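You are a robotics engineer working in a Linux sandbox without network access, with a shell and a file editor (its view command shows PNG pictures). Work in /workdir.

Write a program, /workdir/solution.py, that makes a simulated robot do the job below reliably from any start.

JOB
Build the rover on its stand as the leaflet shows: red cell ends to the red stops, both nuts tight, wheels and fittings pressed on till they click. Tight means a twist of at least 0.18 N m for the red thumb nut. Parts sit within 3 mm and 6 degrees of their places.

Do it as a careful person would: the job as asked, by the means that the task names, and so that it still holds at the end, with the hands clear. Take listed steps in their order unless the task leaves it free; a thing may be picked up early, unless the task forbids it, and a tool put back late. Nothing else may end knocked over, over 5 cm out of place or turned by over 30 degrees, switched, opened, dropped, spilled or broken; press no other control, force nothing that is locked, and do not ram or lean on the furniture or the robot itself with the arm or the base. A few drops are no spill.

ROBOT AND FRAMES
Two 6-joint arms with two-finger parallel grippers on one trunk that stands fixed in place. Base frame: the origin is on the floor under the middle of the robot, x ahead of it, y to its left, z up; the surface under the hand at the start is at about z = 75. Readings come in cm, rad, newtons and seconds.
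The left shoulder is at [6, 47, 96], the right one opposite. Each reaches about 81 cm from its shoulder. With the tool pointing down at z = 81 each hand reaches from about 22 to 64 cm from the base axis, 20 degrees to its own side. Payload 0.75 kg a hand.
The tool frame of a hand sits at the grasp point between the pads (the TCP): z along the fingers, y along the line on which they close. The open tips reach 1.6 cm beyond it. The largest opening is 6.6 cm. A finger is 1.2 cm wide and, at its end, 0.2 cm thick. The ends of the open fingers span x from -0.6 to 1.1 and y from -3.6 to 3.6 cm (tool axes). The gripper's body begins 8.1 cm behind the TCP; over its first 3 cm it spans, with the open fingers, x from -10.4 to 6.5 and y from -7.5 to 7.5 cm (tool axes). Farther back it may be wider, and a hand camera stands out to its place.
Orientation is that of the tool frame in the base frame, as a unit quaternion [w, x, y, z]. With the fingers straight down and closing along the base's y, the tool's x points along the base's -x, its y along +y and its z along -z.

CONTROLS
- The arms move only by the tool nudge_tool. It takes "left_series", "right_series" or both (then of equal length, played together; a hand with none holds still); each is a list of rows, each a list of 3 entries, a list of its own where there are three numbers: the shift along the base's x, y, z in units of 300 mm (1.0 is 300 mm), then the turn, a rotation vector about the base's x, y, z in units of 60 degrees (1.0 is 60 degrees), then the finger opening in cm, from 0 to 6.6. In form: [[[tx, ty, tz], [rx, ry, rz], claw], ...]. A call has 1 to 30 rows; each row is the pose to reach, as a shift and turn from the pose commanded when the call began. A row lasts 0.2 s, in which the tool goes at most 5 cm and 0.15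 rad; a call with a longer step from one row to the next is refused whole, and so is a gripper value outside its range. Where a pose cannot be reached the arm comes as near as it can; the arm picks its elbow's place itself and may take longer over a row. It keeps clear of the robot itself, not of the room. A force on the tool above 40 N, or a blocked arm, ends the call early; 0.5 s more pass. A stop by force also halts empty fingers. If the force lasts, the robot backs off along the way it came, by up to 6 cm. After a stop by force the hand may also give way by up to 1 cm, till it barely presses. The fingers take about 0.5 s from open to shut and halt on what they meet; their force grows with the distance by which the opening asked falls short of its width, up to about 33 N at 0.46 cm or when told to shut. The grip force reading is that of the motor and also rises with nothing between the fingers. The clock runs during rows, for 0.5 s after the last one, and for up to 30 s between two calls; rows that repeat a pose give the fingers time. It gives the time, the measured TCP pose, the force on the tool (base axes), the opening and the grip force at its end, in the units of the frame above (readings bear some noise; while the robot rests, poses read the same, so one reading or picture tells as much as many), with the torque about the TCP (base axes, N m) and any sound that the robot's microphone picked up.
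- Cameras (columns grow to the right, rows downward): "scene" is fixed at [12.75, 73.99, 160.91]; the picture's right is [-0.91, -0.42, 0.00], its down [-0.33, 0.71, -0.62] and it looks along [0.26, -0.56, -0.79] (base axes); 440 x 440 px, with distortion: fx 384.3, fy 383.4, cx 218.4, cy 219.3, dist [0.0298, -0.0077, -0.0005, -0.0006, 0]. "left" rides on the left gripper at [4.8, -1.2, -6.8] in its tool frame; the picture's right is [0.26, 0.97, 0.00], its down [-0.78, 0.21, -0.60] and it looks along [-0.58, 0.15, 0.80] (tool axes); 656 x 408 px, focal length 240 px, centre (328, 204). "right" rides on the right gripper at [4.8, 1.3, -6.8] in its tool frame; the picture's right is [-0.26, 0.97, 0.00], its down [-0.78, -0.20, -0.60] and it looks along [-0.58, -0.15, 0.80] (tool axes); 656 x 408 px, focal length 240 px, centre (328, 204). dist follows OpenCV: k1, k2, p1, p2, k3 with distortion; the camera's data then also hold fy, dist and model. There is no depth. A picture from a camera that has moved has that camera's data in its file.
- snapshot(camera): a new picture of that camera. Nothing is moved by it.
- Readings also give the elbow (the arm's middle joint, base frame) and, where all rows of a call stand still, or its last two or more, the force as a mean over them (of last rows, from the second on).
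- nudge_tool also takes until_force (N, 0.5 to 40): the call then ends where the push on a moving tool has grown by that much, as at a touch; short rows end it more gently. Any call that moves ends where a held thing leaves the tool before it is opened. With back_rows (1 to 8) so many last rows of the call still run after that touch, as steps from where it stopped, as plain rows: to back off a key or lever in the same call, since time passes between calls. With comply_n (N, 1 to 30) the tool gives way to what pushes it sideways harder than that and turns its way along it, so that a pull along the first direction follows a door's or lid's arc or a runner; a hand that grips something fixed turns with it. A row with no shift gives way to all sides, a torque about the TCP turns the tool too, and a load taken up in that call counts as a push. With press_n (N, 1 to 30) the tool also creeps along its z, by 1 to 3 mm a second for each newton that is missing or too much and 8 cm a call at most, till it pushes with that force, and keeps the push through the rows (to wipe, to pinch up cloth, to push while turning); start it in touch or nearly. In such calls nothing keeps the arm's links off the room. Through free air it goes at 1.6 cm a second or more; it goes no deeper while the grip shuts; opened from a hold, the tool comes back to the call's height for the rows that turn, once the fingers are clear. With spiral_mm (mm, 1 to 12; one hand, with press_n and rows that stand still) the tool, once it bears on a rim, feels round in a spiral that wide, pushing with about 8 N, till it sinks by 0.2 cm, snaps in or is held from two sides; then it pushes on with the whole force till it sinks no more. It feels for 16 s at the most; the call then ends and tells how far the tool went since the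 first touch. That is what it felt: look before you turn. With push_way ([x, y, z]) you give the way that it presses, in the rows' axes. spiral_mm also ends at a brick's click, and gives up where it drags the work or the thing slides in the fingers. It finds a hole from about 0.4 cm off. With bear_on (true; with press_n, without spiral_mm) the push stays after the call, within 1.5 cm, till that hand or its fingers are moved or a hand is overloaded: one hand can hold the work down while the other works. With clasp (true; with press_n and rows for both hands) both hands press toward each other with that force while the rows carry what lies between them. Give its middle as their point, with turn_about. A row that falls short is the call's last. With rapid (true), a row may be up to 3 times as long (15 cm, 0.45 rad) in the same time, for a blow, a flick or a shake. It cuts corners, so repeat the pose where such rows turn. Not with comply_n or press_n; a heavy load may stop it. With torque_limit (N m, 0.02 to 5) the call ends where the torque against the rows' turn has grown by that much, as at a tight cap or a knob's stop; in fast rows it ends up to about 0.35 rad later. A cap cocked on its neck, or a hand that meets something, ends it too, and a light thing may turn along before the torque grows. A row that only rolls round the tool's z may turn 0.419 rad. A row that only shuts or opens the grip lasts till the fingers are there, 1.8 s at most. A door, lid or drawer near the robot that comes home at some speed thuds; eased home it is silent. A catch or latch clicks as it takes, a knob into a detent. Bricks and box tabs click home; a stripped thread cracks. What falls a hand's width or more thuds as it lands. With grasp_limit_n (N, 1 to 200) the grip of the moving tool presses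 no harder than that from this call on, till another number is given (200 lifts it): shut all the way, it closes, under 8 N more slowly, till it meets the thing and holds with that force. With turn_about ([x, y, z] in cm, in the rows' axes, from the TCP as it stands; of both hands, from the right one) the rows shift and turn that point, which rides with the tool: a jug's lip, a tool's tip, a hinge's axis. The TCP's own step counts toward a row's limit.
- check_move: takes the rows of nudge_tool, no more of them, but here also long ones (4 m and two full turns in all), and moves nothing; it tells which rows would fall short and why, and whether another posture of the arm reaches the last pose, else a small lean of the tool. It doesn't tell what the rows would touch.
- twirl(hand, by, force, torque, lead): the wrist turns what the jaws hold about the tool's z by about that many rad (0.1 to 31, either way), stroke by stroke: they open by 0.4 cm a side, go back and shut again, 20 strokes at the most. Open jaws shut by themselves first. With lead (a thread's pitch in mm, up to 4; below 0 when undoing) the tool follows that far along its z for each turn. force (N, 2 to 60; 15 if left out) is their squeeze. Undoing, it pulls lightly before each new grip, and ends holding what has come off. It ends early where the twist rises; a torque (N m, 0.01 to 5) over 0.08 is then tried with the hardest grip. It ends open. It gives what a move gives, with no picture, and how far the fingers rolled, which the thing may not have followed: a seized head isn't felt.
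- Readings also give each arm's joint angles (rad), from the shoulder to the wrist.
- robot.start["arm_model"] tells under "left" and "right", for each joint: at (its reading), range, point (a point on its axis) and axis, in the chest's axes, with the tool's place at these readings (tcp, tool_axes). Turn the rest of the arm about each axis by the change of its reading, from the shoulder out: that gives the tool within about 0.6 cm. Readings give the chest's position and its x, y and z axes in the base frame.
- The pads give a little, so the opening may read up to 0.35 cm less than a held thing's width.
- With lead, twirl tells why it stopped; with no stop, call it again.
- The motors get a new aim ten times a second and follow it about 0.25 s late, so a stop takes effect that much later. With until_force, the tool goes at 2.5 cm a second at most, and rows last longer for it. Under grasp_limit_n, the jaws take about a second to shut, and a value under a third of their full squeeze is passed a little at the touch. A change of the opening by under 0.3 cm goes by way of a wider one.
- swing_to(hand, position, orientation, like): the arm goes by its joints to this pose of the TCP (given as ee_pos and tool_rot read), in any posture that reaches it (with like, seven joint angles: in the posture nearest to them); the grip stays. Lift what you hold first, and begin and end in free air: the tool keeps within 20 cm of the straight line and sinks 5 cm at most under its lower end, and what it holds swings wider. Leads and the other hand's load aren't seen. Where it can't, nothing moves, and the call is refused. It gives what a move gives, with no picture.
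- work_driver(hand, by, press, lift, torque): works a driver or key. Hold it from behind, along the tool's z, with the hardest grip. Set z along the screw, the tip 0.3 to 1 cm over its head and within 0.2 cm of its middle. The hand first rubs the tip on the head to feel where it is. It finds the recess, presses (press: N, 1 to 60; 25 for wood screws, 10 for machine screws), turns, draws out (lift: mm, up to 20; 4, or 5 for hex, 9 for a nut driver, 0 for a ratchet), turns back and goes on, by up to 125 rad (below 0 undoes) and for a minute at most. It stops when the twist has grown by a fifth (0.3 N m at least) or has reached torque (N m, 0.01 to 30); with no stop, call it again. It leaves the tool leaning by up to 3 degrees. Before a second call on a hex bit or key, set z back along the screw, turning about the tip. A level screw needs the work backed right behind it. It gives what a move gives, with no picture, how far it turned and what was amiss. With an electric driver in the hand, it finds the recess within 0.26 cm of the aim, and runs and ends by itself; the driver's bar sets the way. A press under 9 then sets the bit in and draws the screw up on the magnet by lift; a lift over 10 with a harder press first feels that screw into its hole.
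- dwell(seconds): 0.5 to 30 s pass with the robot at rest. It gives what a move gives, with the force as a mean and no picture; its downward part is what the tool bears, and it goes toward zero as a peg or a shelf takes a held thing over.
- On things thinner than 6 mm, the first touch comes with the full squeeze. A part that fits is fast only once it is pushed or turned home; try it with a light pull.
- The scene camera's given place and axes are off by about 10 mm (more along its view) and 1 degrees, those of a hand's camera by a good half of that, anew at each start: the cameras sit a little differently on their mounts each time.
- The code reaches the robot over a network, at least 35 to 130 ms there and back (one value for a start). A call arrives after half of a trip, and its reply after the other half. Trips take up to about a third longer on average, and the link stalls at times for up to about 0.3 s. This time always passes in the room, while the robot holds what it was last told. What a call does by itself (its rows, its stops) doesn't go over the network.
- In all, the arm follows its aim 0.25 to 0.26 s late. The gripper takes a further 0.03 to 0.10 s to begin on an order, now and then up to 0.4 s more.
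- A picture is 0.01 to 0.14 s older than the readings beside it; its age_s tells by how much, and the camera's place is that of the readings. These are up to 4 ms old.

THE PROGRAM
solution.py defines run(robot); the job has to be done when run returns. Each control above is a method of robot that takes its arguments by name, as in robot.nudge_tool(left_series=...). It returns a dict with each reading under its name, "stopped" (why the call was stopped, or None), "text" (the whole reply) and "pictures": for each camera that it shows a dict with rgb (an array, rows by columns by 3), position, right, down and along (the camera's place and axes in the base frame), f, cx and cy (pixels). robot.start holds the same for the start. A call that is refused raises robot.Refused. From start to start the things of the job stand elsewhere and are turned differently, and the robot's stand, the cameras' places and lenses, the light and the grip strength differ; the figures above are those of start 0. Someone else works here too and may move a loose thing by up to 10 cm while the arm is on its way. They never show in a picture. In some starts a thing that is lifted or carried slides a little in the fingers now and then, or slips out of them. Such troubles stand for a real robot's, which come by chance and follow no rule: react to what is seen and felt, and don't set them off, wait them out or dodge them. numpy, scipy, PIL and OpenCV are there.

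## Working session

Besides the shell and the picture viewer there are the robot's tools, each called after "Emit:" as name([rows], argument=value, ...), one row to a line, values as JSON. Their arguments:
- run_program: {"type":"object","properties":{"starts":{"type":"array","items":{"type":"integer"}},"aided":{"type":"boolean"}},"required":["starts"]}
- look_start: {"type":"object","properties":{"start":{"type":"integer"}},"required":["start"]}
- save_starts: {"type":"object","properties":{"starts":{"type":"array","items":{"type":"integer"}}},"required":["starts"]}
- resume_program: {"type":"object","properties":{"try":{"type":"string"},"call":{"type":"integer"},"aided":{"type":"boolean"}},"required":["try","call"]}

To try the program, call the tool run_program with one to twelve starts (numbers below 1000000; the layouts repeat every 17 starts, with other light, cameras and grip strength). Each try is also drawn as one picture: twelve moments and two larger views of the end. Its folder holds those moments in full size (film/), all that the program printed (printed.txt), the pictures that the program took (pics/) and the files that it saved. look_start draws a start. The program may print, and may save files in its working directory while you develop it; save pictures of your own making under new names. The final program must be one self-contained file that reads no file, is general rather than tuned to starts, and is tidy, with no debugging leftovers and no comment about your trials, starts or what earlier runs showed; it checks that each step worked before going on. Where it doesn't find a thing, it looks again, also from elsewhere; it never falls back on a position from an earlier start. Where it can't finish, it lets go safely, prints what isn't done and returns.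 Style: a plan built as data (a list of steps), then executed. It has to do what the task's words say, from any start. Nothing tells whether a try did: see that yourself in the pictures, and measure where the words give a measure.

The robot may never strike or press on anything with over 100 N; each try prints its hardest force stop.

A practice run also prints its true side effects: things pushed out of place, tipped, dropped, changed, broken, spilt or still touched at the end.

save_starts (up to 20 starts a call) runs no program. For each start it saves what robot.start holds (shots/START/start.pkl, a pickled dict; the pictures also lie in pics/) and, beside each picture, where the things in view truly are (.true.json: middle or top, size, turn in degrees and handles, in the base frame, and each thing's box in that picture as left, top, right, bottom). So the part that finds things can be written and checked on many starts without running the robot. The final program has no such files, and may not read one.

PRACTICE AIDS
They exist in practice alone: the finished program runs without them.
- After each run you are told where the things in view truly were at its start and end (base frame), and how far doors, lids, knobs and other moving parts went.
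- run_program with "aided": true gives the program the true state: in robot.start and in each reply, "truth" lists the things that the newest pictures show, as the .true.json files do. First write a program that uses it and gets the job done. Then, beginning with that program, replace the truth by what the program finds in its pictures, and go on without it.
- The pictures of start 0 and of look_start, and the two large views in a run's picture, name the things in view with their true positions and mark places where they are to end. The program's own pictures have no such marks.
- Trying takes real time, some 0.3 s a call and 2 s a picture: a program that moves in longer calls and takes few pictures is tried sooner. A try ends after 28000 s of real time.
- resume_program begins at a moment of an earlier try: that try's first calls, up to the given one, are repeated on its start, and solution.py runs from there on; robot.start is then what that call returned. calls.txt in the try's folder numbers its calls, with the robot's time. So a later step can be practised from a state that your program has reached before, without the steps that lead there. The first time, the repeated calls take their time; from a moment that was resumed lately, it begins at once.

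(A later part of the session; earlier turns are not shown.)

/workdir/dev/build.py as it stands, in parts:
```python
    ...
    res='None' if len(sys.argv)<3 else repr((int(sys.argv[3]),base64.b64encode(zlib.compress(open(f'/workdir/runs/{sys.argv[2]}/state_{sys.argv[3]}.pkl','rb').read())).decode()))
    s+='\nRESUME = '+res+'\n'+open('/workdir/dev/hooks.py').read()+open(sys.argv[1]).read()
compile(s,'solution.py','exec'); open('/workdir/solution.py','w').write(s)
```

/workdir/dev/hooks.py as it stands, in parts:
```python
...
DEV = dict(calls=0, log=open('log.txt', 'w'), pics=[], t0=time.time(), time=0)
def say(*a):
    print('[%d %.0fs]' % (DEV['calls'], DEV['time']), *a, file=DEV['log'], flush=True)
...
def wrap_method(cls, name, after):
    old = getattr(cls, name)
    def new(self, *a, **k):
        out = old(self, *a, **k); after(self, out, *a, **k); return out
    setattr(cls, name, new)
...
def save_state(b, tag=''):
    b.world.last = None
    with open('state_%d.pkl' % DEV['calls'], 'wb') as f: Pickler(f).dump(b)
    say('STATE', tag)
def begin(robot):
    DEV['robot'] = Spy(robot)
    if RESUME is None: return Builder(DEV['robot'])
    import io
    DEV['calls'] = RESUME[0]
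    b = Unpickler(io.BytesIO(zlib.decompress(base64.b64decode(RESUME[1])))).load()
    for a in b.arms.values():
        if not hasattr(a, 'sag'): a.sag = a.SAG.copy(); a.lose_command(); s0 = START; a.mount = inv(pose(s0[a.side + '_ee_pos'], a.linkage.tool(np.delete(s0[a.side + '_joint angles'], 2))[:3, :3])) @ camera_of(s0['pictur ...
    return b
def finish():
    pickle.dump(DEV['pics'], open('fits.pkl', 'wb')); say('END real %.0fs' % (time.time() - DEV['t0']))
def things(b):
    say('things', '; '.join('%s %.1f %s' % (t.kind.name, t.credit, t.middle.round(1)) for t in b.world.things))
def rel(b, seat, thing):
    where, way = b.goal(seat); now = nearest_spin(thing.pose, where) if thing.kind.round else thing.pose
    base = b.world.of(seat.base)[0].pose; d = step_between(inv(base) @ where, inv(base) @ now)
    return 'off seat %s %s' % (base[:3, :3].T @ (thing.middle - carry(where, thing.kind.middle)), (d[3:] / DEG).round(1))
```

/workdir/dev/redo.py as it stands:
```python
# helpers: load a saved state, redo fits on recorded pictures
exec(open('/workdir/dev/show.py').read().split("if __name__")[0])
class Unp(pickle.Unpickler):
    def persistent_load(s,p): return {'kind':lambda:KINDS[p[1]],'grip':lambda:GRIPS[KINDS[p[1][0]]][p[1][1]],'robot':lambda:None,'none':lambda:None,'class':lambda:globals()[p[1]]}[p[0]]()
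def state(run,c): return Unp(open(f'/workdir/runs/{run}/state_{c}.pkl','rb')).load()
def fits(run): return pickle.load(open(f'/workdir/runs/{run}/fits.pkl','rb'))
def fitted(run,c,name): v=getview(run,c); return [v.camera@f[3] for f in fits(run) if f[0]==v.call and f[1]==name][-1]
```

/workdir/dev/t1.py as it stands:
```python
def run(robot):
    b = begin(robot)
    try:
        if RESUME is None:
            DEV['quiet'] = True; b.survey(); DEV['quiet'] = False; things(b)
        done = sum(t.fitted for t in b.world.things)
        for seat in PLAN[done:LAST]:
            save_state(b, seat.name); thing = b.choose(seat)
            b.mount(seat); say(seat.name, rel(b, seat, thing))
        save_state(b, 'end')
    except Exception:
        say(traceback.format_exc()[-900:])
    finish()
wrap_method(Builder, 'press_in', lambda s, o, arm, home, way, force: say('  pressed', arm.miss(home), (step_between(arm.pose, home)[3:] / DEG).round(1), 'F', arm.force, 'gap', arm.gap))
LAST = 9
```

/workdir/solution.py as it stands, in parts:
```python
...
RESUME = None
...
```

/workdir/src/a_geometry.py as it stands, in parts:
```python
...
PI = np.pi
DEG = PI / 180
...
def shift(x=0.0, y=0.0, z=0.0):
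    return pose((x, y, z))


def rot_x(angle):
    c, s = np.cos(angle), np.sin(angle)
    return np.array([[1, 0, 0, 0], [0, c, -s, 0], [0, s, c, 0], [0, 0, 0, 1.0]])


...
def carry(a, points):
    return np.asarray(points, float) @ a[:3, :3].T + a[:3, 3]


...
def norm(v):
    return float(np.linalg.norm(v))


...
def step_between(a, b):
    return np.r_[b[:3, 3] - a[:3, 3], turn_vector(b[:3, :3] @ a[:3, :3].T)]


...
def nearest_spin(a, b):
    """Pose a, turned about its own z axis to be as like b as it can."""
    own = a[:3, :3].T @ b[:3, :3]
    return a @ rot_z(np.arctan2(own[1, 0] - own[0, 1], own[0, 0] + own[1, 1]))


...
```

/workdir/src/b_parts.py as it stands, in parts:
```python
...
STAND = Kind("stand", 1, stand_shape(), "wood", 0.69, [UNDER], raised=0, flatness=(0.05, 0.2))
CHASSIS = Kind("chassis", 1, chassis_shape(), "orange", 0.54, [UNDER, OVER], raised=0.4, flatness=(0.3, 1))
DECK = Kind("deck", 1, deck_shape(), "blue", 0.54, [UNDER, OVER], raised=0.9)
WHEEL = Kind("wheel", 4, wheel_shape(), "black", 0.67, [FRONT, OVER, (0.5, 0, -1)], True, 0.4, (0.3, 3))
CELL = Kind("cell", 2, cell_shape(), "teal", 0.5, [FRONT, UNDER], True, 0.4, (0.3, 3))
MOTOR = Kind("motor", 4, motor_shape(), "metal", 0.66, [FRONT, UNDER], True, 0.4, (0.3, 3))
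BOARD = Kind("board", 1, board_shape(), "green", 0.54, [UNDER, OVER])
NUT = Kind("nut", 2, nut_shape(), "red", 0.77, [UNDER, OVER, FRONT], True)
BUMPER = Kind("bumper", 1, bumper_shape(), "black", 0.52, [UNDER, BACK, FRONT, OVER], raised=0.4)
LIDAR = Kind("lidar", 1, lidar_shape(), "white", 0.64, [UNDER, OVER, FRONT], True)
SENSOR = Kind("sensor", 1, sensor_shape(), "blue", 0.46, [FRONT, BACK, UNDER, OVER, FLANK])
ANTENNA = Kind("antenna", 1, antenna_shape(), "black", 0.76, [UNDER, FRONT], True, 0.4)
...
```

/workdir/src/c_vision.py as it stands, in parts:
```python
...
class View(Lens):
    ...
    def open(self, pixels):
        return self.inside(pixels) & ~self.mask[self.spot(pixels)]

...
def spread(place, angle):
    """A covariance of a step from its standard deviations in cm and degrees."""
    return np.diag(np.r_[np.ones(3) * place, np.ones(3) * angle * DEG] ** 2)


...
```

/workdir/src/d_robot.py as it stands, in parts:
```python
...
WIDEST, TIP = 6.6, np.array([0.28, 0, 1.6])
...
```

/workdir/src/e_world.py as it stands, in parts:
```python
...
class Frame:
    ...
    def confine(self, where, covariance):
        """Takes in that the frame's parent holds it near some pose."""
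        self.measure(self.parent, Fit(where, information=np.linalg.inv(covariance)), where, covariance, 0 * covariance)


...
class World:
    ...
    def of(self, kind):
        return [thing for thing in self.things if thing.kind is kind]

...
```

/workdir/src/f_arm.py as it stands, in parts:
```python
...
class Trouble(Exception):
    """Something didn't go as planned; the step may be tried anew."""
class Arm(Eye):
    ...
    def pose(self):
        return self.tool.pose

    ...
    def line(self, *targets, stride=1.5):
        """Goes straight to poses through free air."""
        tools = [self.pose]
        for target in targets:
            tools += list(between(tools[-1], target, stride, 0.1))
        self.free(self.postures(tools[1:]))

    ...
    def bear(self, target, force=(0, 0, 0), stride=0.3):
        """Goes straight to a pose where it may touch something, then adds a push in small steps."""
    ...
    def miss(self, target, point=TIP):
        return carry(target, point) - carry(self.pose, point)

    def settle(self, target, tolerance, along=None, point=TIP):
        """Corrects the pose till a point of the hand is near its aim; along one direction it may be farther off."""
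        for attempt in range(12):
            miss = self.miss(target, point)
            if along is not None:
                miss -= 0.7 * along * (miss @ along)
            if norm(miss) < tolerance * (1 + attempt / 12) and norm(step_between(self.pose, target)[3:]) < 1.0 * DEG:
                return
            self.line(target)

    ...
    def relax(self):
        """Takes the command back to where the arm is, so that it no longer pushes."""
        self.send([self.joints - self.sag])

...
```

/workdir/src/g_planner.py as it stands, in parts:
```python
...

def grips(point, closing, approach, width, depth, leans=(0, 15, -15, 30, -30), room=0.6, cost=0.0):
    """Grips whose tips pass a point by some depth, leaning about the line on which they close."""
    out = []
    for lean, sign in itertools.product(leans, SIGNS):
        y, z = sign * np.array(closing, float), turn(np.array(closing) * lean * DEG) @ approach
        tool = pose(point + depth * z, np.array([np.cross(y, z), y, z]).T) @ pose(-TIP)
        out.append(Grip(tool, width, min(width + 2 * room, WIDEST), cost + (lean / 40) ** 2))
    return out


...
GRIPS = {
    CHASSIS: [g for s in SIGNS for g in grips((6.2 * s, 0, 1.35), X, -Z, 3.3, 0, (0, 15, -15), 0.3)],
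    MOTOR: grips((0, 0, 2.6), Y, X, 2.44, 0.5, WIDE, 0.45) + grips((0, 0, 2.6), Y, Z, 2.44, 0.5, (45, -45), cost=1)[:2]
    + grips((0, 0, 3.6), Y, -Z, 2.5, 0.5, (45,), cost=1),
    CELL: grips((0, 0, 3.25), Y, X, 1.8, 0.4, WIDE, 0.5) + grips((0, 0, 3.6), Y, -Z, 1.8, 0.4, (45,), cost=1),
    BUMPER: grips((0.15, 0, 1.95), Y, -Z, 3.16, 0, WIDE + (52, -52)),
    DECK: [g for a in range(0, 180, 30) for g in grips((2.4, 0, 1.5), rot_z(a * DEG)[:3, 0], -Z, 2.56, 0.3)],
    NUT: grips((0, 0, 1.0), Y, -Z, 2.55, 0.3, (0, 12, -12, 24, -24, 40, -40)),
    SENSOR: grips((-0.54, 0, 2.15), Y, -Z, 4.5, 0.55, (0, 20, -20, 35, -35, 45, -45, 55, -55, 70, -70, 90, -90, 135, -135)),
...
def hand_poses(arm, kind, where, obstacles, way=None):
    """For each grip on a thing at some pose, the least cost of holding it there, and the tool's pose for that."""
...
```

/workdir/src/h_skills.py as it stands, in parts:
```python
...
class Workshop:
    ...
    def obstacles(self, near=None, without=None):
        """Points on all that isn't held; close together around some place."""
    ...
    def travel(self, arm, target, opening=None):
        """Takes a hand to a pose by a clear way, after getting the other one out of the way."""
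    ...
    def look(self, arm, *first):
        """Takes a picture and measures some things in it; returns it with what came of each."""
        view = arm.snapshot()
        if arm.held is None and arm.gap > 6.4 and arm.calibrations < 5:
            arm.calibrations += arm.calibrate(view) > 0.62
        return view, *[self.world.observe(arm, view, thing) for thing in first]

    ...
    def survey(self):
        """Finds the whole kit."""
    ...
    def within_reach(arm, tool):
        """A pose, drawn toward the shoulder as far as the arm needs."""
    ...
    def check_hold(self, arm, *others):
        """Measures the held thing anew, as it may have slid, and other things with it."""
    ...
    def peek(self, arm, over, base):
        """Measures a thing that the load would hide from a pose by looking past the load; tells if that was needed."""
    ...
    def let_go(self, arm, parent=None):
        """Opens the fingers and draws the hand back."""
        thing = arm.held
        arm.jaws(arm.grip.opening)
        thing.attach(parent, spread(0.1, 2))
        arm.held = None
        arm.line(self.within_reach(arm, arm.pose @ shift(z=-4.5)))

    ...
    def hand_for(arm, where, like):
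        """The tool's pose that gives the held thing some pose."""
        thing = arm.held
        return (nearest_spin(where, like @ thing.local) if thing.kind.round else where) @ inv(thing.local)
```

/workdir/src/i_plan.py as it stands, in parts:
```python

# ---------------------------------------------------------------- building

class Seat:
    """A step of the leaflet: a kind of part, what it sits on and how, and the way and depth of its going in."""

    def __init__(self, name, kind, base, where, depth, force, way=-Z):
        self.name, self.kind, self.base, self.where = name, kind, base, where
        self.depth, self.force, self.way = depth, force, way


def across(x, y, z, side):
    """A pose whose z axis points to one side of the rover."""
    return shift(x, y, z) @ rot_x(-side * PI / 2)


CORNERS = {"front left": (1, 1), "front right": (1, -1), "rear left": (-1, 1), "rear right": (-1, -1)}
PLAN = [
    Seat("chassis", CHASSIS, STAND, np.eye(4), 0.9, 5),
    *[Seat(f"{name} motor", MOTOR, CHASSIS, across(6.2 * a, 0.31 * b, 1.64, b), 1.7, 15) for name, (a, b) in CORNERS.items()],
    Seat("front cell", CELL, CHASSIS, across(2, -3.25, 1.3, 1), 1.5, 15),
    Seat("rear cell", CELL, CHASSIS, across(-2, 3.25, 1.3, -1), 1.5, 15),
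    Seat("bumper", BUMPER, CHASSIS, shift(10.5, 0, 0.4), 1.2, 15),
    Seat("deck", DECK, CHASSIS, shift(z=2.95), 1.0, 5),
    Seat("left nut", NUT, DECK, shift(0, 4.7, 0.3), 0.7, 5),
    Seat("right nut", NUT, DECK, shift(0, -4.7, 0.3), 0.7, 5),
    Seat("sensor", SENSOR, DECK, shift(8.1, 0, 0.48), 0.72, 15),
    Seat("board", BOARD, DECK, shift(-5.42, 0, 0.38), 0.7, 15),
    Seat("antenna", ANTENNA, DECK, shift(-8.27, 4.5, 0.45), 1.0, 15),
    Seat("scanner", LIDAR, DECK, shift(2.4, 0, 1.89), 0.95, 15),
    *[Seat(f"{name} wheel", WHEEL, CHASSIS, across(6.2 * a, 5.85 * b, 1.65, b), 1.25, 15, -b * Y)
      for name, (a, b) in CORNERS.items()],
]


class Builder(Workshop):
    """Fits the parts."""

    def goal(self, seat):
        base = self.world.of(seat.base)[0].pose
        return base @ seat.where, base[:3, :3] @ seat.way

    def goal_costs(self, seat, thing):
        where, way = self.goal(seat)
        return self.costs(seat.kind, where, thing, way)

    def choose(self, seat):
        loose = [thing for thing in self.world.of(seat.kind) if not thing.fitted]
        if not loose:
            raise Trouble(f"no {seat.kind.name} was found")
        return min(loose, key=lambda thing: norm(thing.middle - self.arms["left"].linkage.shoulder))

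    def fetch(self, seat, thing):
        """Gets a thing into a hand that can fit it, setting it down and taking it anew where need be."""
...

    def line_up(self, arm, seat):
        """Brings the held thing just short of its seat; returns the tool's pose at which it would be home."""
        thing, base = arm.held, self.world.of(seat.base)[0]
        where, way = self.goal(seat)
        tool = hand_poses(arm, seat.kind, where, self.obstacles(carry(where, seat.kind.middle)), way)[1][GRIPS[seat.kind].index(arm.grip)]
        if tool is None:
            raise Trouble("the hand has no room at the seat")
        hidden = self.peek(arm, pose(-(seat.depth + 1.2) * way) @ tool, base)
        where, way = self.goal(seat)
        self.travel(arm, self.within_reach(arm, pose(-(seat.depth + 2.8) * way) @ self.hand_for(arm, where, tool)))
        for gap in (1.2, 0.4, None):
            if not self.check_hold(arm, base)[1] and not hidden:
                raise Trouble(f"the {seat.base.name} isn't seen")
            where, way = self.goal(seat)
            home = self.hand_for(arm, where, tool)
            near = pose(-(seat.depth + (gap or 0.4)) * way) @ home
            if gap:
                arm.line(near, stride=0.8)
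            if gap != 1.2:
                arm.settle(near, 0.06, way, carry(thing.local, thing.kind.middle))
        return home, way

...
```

```bash
cd /workdir
python - <<'E'
p='/workdir/src/i_plan.py'; s=open(p).read()
head='''

# ---------------------------------------------------------------- building

class Seat:
    """A step of the leaflet: a kind of part, what it sits on and where, how deep and which way it goes in, and how it holds."""

    def __init__(self, name, kind, base, where, depth, hold, way=-Z):
        self.name, self.kind, self.base, self.where = name, kind, base, where
        self.depth, self.hold, self.way = depth, hold, way
        self.point = kind.pivot if kind in (MOTOR, CELL) else np.zeros(3)


def across(x, y, z, side):
    """A pose whose z axis points to one side of the rover."""
    return shift(x, y, z) @ rot_x(-side * PI / 2)


CORNERS = {"front left": (1, 1), "front right": (1, -1), "rear left": (-1, 1), "rear right": (-1, -1)}
PLAN = [
    Seat("chassis", CHASSIS, STAND, np.eye(4), 0.9, "lies"),
    *[Seat(f"{name} motor", MOTOR, CHASSIS, across(6.2 * a, 0.36 * b, 1.64, b), 1.7, "lies") for name, (a, b) in CORNERS.items()],
    Seat("front cell", CELL, CHASSIS, across(2, -3.25, 1.31, 1), 1.5, "lies"),
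    Seat("rear cell", CELL, CHASSIS, across(-2, 3.25, 1.31, -1), 1.5, "lies"),
    Seat("bumper", BUMPER, CHASSIS, shift(10.5, 0, 0.4), 1.1, "snaps"),
    Seat("deck", DECK, CHASSIS, shift(z=2.95), 1.05, "lies"),
    Seat("left nut", NUT, DECK, shift(0, 4.7, 0.3), 0.75, "screws"),
    Seat("right nut", NUT, DECK, shift(0, -4.7, 0.3), 0.75, "screws"),
    Seat("sensor", SENSOR, DECK, shift(8.1, 0, 0.48), 0.72, "snaps"),
    Seat("board", BOARD, DECK, shift(-5.42, 0, 0.38), 0.7, "snaps"),
    Seat("antenna", ANTENNA, DECK, shift(-8.27, 4.5, 0.45), 1.0, "snaps"),
    Seat("scanner", LIDAR, DECK, shift(2.4, 0, 1.89), 0.95, "snaps"),
    *[Seat(f"{name} wheel", WHEEL, CHASSIS, across(6.2 * a, 5.85 * b, 1.64, b), 1.25, "snaps", -b * Y)
      for name, (a, b) in CORNERS.items()],
]

# Where to try next, across the way in, when a part stands on the rim of its seat.
PECKS = [(0, 0), (0, 0), (0.12, 0), (-0.12, 0), (0, 0.12), (0, -0.12), (0.14, 0.14), (-0.14, -0.14), (0.14, -0.14), (-0.14, 0.14)]
'''
body=s[s.index("\n\nclass Builder"):s.index("    def line_up(")]
tail='''    def misfit(self, seat, thing):
        """How far a thing is short of its seat, how far beside it, and by what angle it is turned."""
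        where, way = self.goal(seat)
        where = nearest_spin(where, thing.pose) if seat.kind.round else where
        offset = carry(where, seat.point) - carry(thing.pose, seat.point)
        return offset @ way, norm(offset - way * (offset @ way)), norm(step_between(where, thing.pose)[3:])

    def short_of(self, arm, seat, distance, peck=(0, 0)):
        """The tool's pose at which the held thing is some distance short of its seat."""
        where, way = self.goal(seat)
        first = self.world.of(seat.base)[0].pose[:3, 0]
        return pose(peck[0] * first + peck[1] * np.cross(way, first) - distance * way) @ self.hand_for(arm, where, arm.pose)

    def approach(self, arm, seat):
        """Carries the held thing to near its seat; tells if the load hides the rover from there."""
        base = self.world.of(seat.base)[0]
        where, way = self.goal(seat)
        tool = hand_poses(arm, seat.kind, where, self.obstacles(carry(where, seat.kind.middle)), way)[1][GRIPS[seat.kind].index(arm.grip)]
        if tool is None:
            raise Trouble("the hand has no room at the seat")
        hidden = self.peek(arm, pose(-(seat.depth + 1.2) * way) @ tool, base)
        where, way = self.goal(seat)
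        self.travel(arm, self.within_reach(arm, pose(-(seat.depth + 2.8) * way) @ self.hand_for(arm, where, tool)))
        if not self.check_hold(arm, base)[1] and not hidden:
            raise Trouble(f"the {seat.base.name} isn't seen")
        arm.line(self.short_of(arm, seat, seat.depth + 1.0), stride=0.8)
        self.check_hold(arm, base)

    def enter(self, arm, seat, peck, end):
        """Leads the held thing into its seat by short steps, till some distance is left; tells if it went in."""
        thing, base, way = arm.held, self.world.of(seat.base)[0], self.goal(seat)[1]
        arm.line(self.short_of(arm, seat, seat.depth + 0.3, peck), stride=0.6)
        self.check_hold(arm, base)
        arm.settle(self.short_of(arm, seat, seat.depth + 0.25, peck), 0.05, way, carry(thing.local, seat.point))
        count = int(np.ceil((seat.depth - end) / 0.5))
        for left in np.linspace(seat.depth, end, count + 1)[1:]:
            arm.bear(self.short_of(arm, seat, left, peck))
            self.check_hold(arm, base)
            short, _, angle = self.misfit(seat, thing)
            if "snap" not in arm.heard and (short > left + 0.27 or angle > 4 * DEG):
                arm.line(pose((short - seat.depth - 0.5) * way) @ arm.pose, stride=0.5)
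                self.check_hold(arm, base)
                return False
        return True

    def press_home(self, arm, seat):
        """Presses harder by small steps till the part clicks."""
        home, way = self.short_of(arm, seat, 0), self.goal(seat)[1]
        for beyond in np.arange(0.1, 1.6, 0.12):
            if "snap" in arm.heard or arm.miss(home) @ way < -0.35:
                break
            arm.bear(pose(beyond * way) @ home)
        return "snap" in arm.heard

    def mount(self, seat):
        thing, base = self.choose(seat), self.world.of(seat.base)[0]
        arm = self.fetch(seat, thing)
        self.approach(arm, seat)
        arm.heard = ""
        if not any(self.enter(arm, seat, peck, 0.1) for peck in PECKS):
            raise Trouble(f"the {seat.name} doesn't go in")
        if seat.hold == "snaps":
            self.press_home(arm, seat)
        else:
            arm.bear(self.short_of(arm, seat, -0.1))
        arm.relax()
        self.let_go(arm, base)
        self.look(arm, base, thing)
        where = self.goal(seat)[0]
        short, aside, angle = self.misfit(seat, thing)
        if abs(short) < 0.22 and aside < 0.25 and angle < 4 * DEG:
            thing.confine(nearest_spin(where, thing.pose) if seat.kind.round else where, spread((0.06, 0.06, 0.03), 0.5))
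        thing.fitted = True
'''
open(p,'w').write(head+body+tail)
p='/workdir/src/f_arm.py'; s=open(p).read(); open(p,'w').write(s.replace("[3:]) < 1.0 * DEG","[3:]) < 0.7 * DEG"))
p='/workdir/src/g_planner.py'; s=open(p).read()
s=s.replace("""def grips(point, closing, approach, width, depth, leans=(0, 15, -15, 30, -30), room=0.6, cost=0.0):""","""def grips(point, closing, approach, width, depth, leans=(0, 15, -15, 30, -30), room=0.6, cost=0.0, tip=TIP):""").replace("@ pose(-TIP)\n        out.append(Grip","@ pose(-tip)\n        out.append(Grip")
s=s.replace("(0, 12, -12, 24, -24, 40, -40)),","(0, 12, -12, 24, -24, 40, -40), tip=TIP * Z),")
open(p,'w').write(s)
p='/workdir/dev/hooks.py'; s=open(p).read()
i=s.index("    for a in b.arms.values():\n        if not hasattr"); j=s.index("    return b\n"); s=s[:i]+s[j:]
s+='''def _bear(s, o, target, *a, **k): say('  bore', s.miss(target), (step_between(s.pose, target)[3:] / DEG).round(1), 'F', s.force, 'gap', s.gap)
wrap_method(Arm, 'bear', _bear)
wrap_method(Builder, 'misfit', lambda s, o, seat, thing: say('  misfit %.2f %.2f %.1f' % (o[0], o[1], o[2] / DEG), rel(s, seat, thing)))
wrap_method(Builder, 'enter', lambda s, o, arm, seat, peck, end: say('enter', peck, o))
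'''
open(p,'w').write(s)
open('/workdir/dev/t1.py','w').write('''def run(robot):
    b = begin(robot)
    try:
        if RESUME is None:
            DEV['quiet'] = True; b.survey(); DEV['quiet'] = False; things(b)
        done = sum(t.fitted for t in b.world.things)
        for seat in PLAN[done:LAST]:
            save_state(b, seat.name); thing = b.choose(seat)
            b.mount(seat); say('DONE', seat.name, rel(b, seat, thing))
        save_state(b, 'end')
        seat = PLAN[9]; thing = b.choose(seat); arm = b.fetch(seat, thing); b.approach(arm, seat); save_state(b, 'nut near')
    except Exception:
        say(traceback.format_exc()[-900:])
    finish()
LAST = 9
''')
E
python dev/build.py dev/t1.py && timeout 550 python dev/sim.py 31 && grep "DONE\|Error\|Trouble\|False\|END" /tmp/sim31/log.txt | cut -c1-120
```

```text
31 sim 367s pics 104 cpu 57s
[47 60s] DONE chassis off seat [-0.    0.   -0.01] [-0. -0.  0.]
[75 90s] DONE front left motor off seat [-0.    0.01 -0.04] [-0.2  0.  -0.1]
[102 115s] DONE front right motor off seat [-0.01  0.05 -0.04] [ 0.2 -0.   0. ]
[129 143s] DONE rear left motor off seat [-0.    0.01 -0.03] [-0.1 -0.  -0. ]
[156 168s] DONE rear right motor off seat [-0.01  0.05 -0.04] [ 0.1 -0.   0.1]
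[199 230s] DONE front cell off seat [-0.02  0.04  0.01] [0.5 0.  0.2]
[243 295s] DONE rear cell off seat [-0.01  0.07  0.  ] [-0.3 -0.  -0.1]
[269 322s] DONE bumper off seat [ 0.01  0.01 -0.46] [0.  0.2 0.1]
[295 353s] DONE deck off seat [-0.01  0.   -0.03] [ 0. -0.  0.]
[307 367s] END real 57s
```

```bash
cd /workdir; ls; ls src dev runs | head -100; wc -l src/*.py
```

```text
dev
g
leaf0.png
leaf1.png
leaf2.png
pics
runs
sc_a.png
sc_b.png
shots
solution.py
src
start0
sv
v.png
v2.png
dev:
antenna.pkl
armerr.py
base0.py
board.pkl
build.py
bumper.pkl
cell.pkl
chassis.pkl
crop.py
deck.pkl
dry.py
fing.py
geo.py
hooks.py
lidar.pkl
m2.py
m3.py
m_chassis.py
m_parts.py
m_small.py
mont.py
motor.pkl
nut.pkl
oracle_q.py
play.py
redo.py
sensor.pkl
show.py
sim.py
stand.pkl
stub.py
survey_test.py
sv
sv.py
t1.py
t2.py
t3.py
tools.py
wheel.pkl
zoom.py

runs:
002_start2
003_start2
005_start2
006_start2
007_start2
007_start3
007_start4
008_start0
008_start1
008_start10
008_start11
008_start12
008_start2
008_start3
008_start5
008_start6
008_start7
008_start8
008_start9
009_start2
010_start17
010_start18
010_start20
010_start21
010_start22
010_start23
010_start24
010_start25
010_start27
010_start28
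010_start31
010_start33
011_start2
012_start2
013_start2
014_start2
015_start2
016_start2
017_start2
017_start3
018_start2
019_start2
020_start2

src:
a_geometry.py
b_parts.py
c_vision.py
d_robot.py
e_world.py
f_arm.py
g_planner.py
h_skills.py
i_plan.py
  255 src/a_geometry.py
  144 src/b_parts.py
  323 src/c_vision.py
   81 src/d_robot.py
  388 src/e_world.py
  138 src/f_arm.py
  136 src/g_planner.py
  305 src/h_skills.py
  140 src/i_plan.py
 1910 total
```

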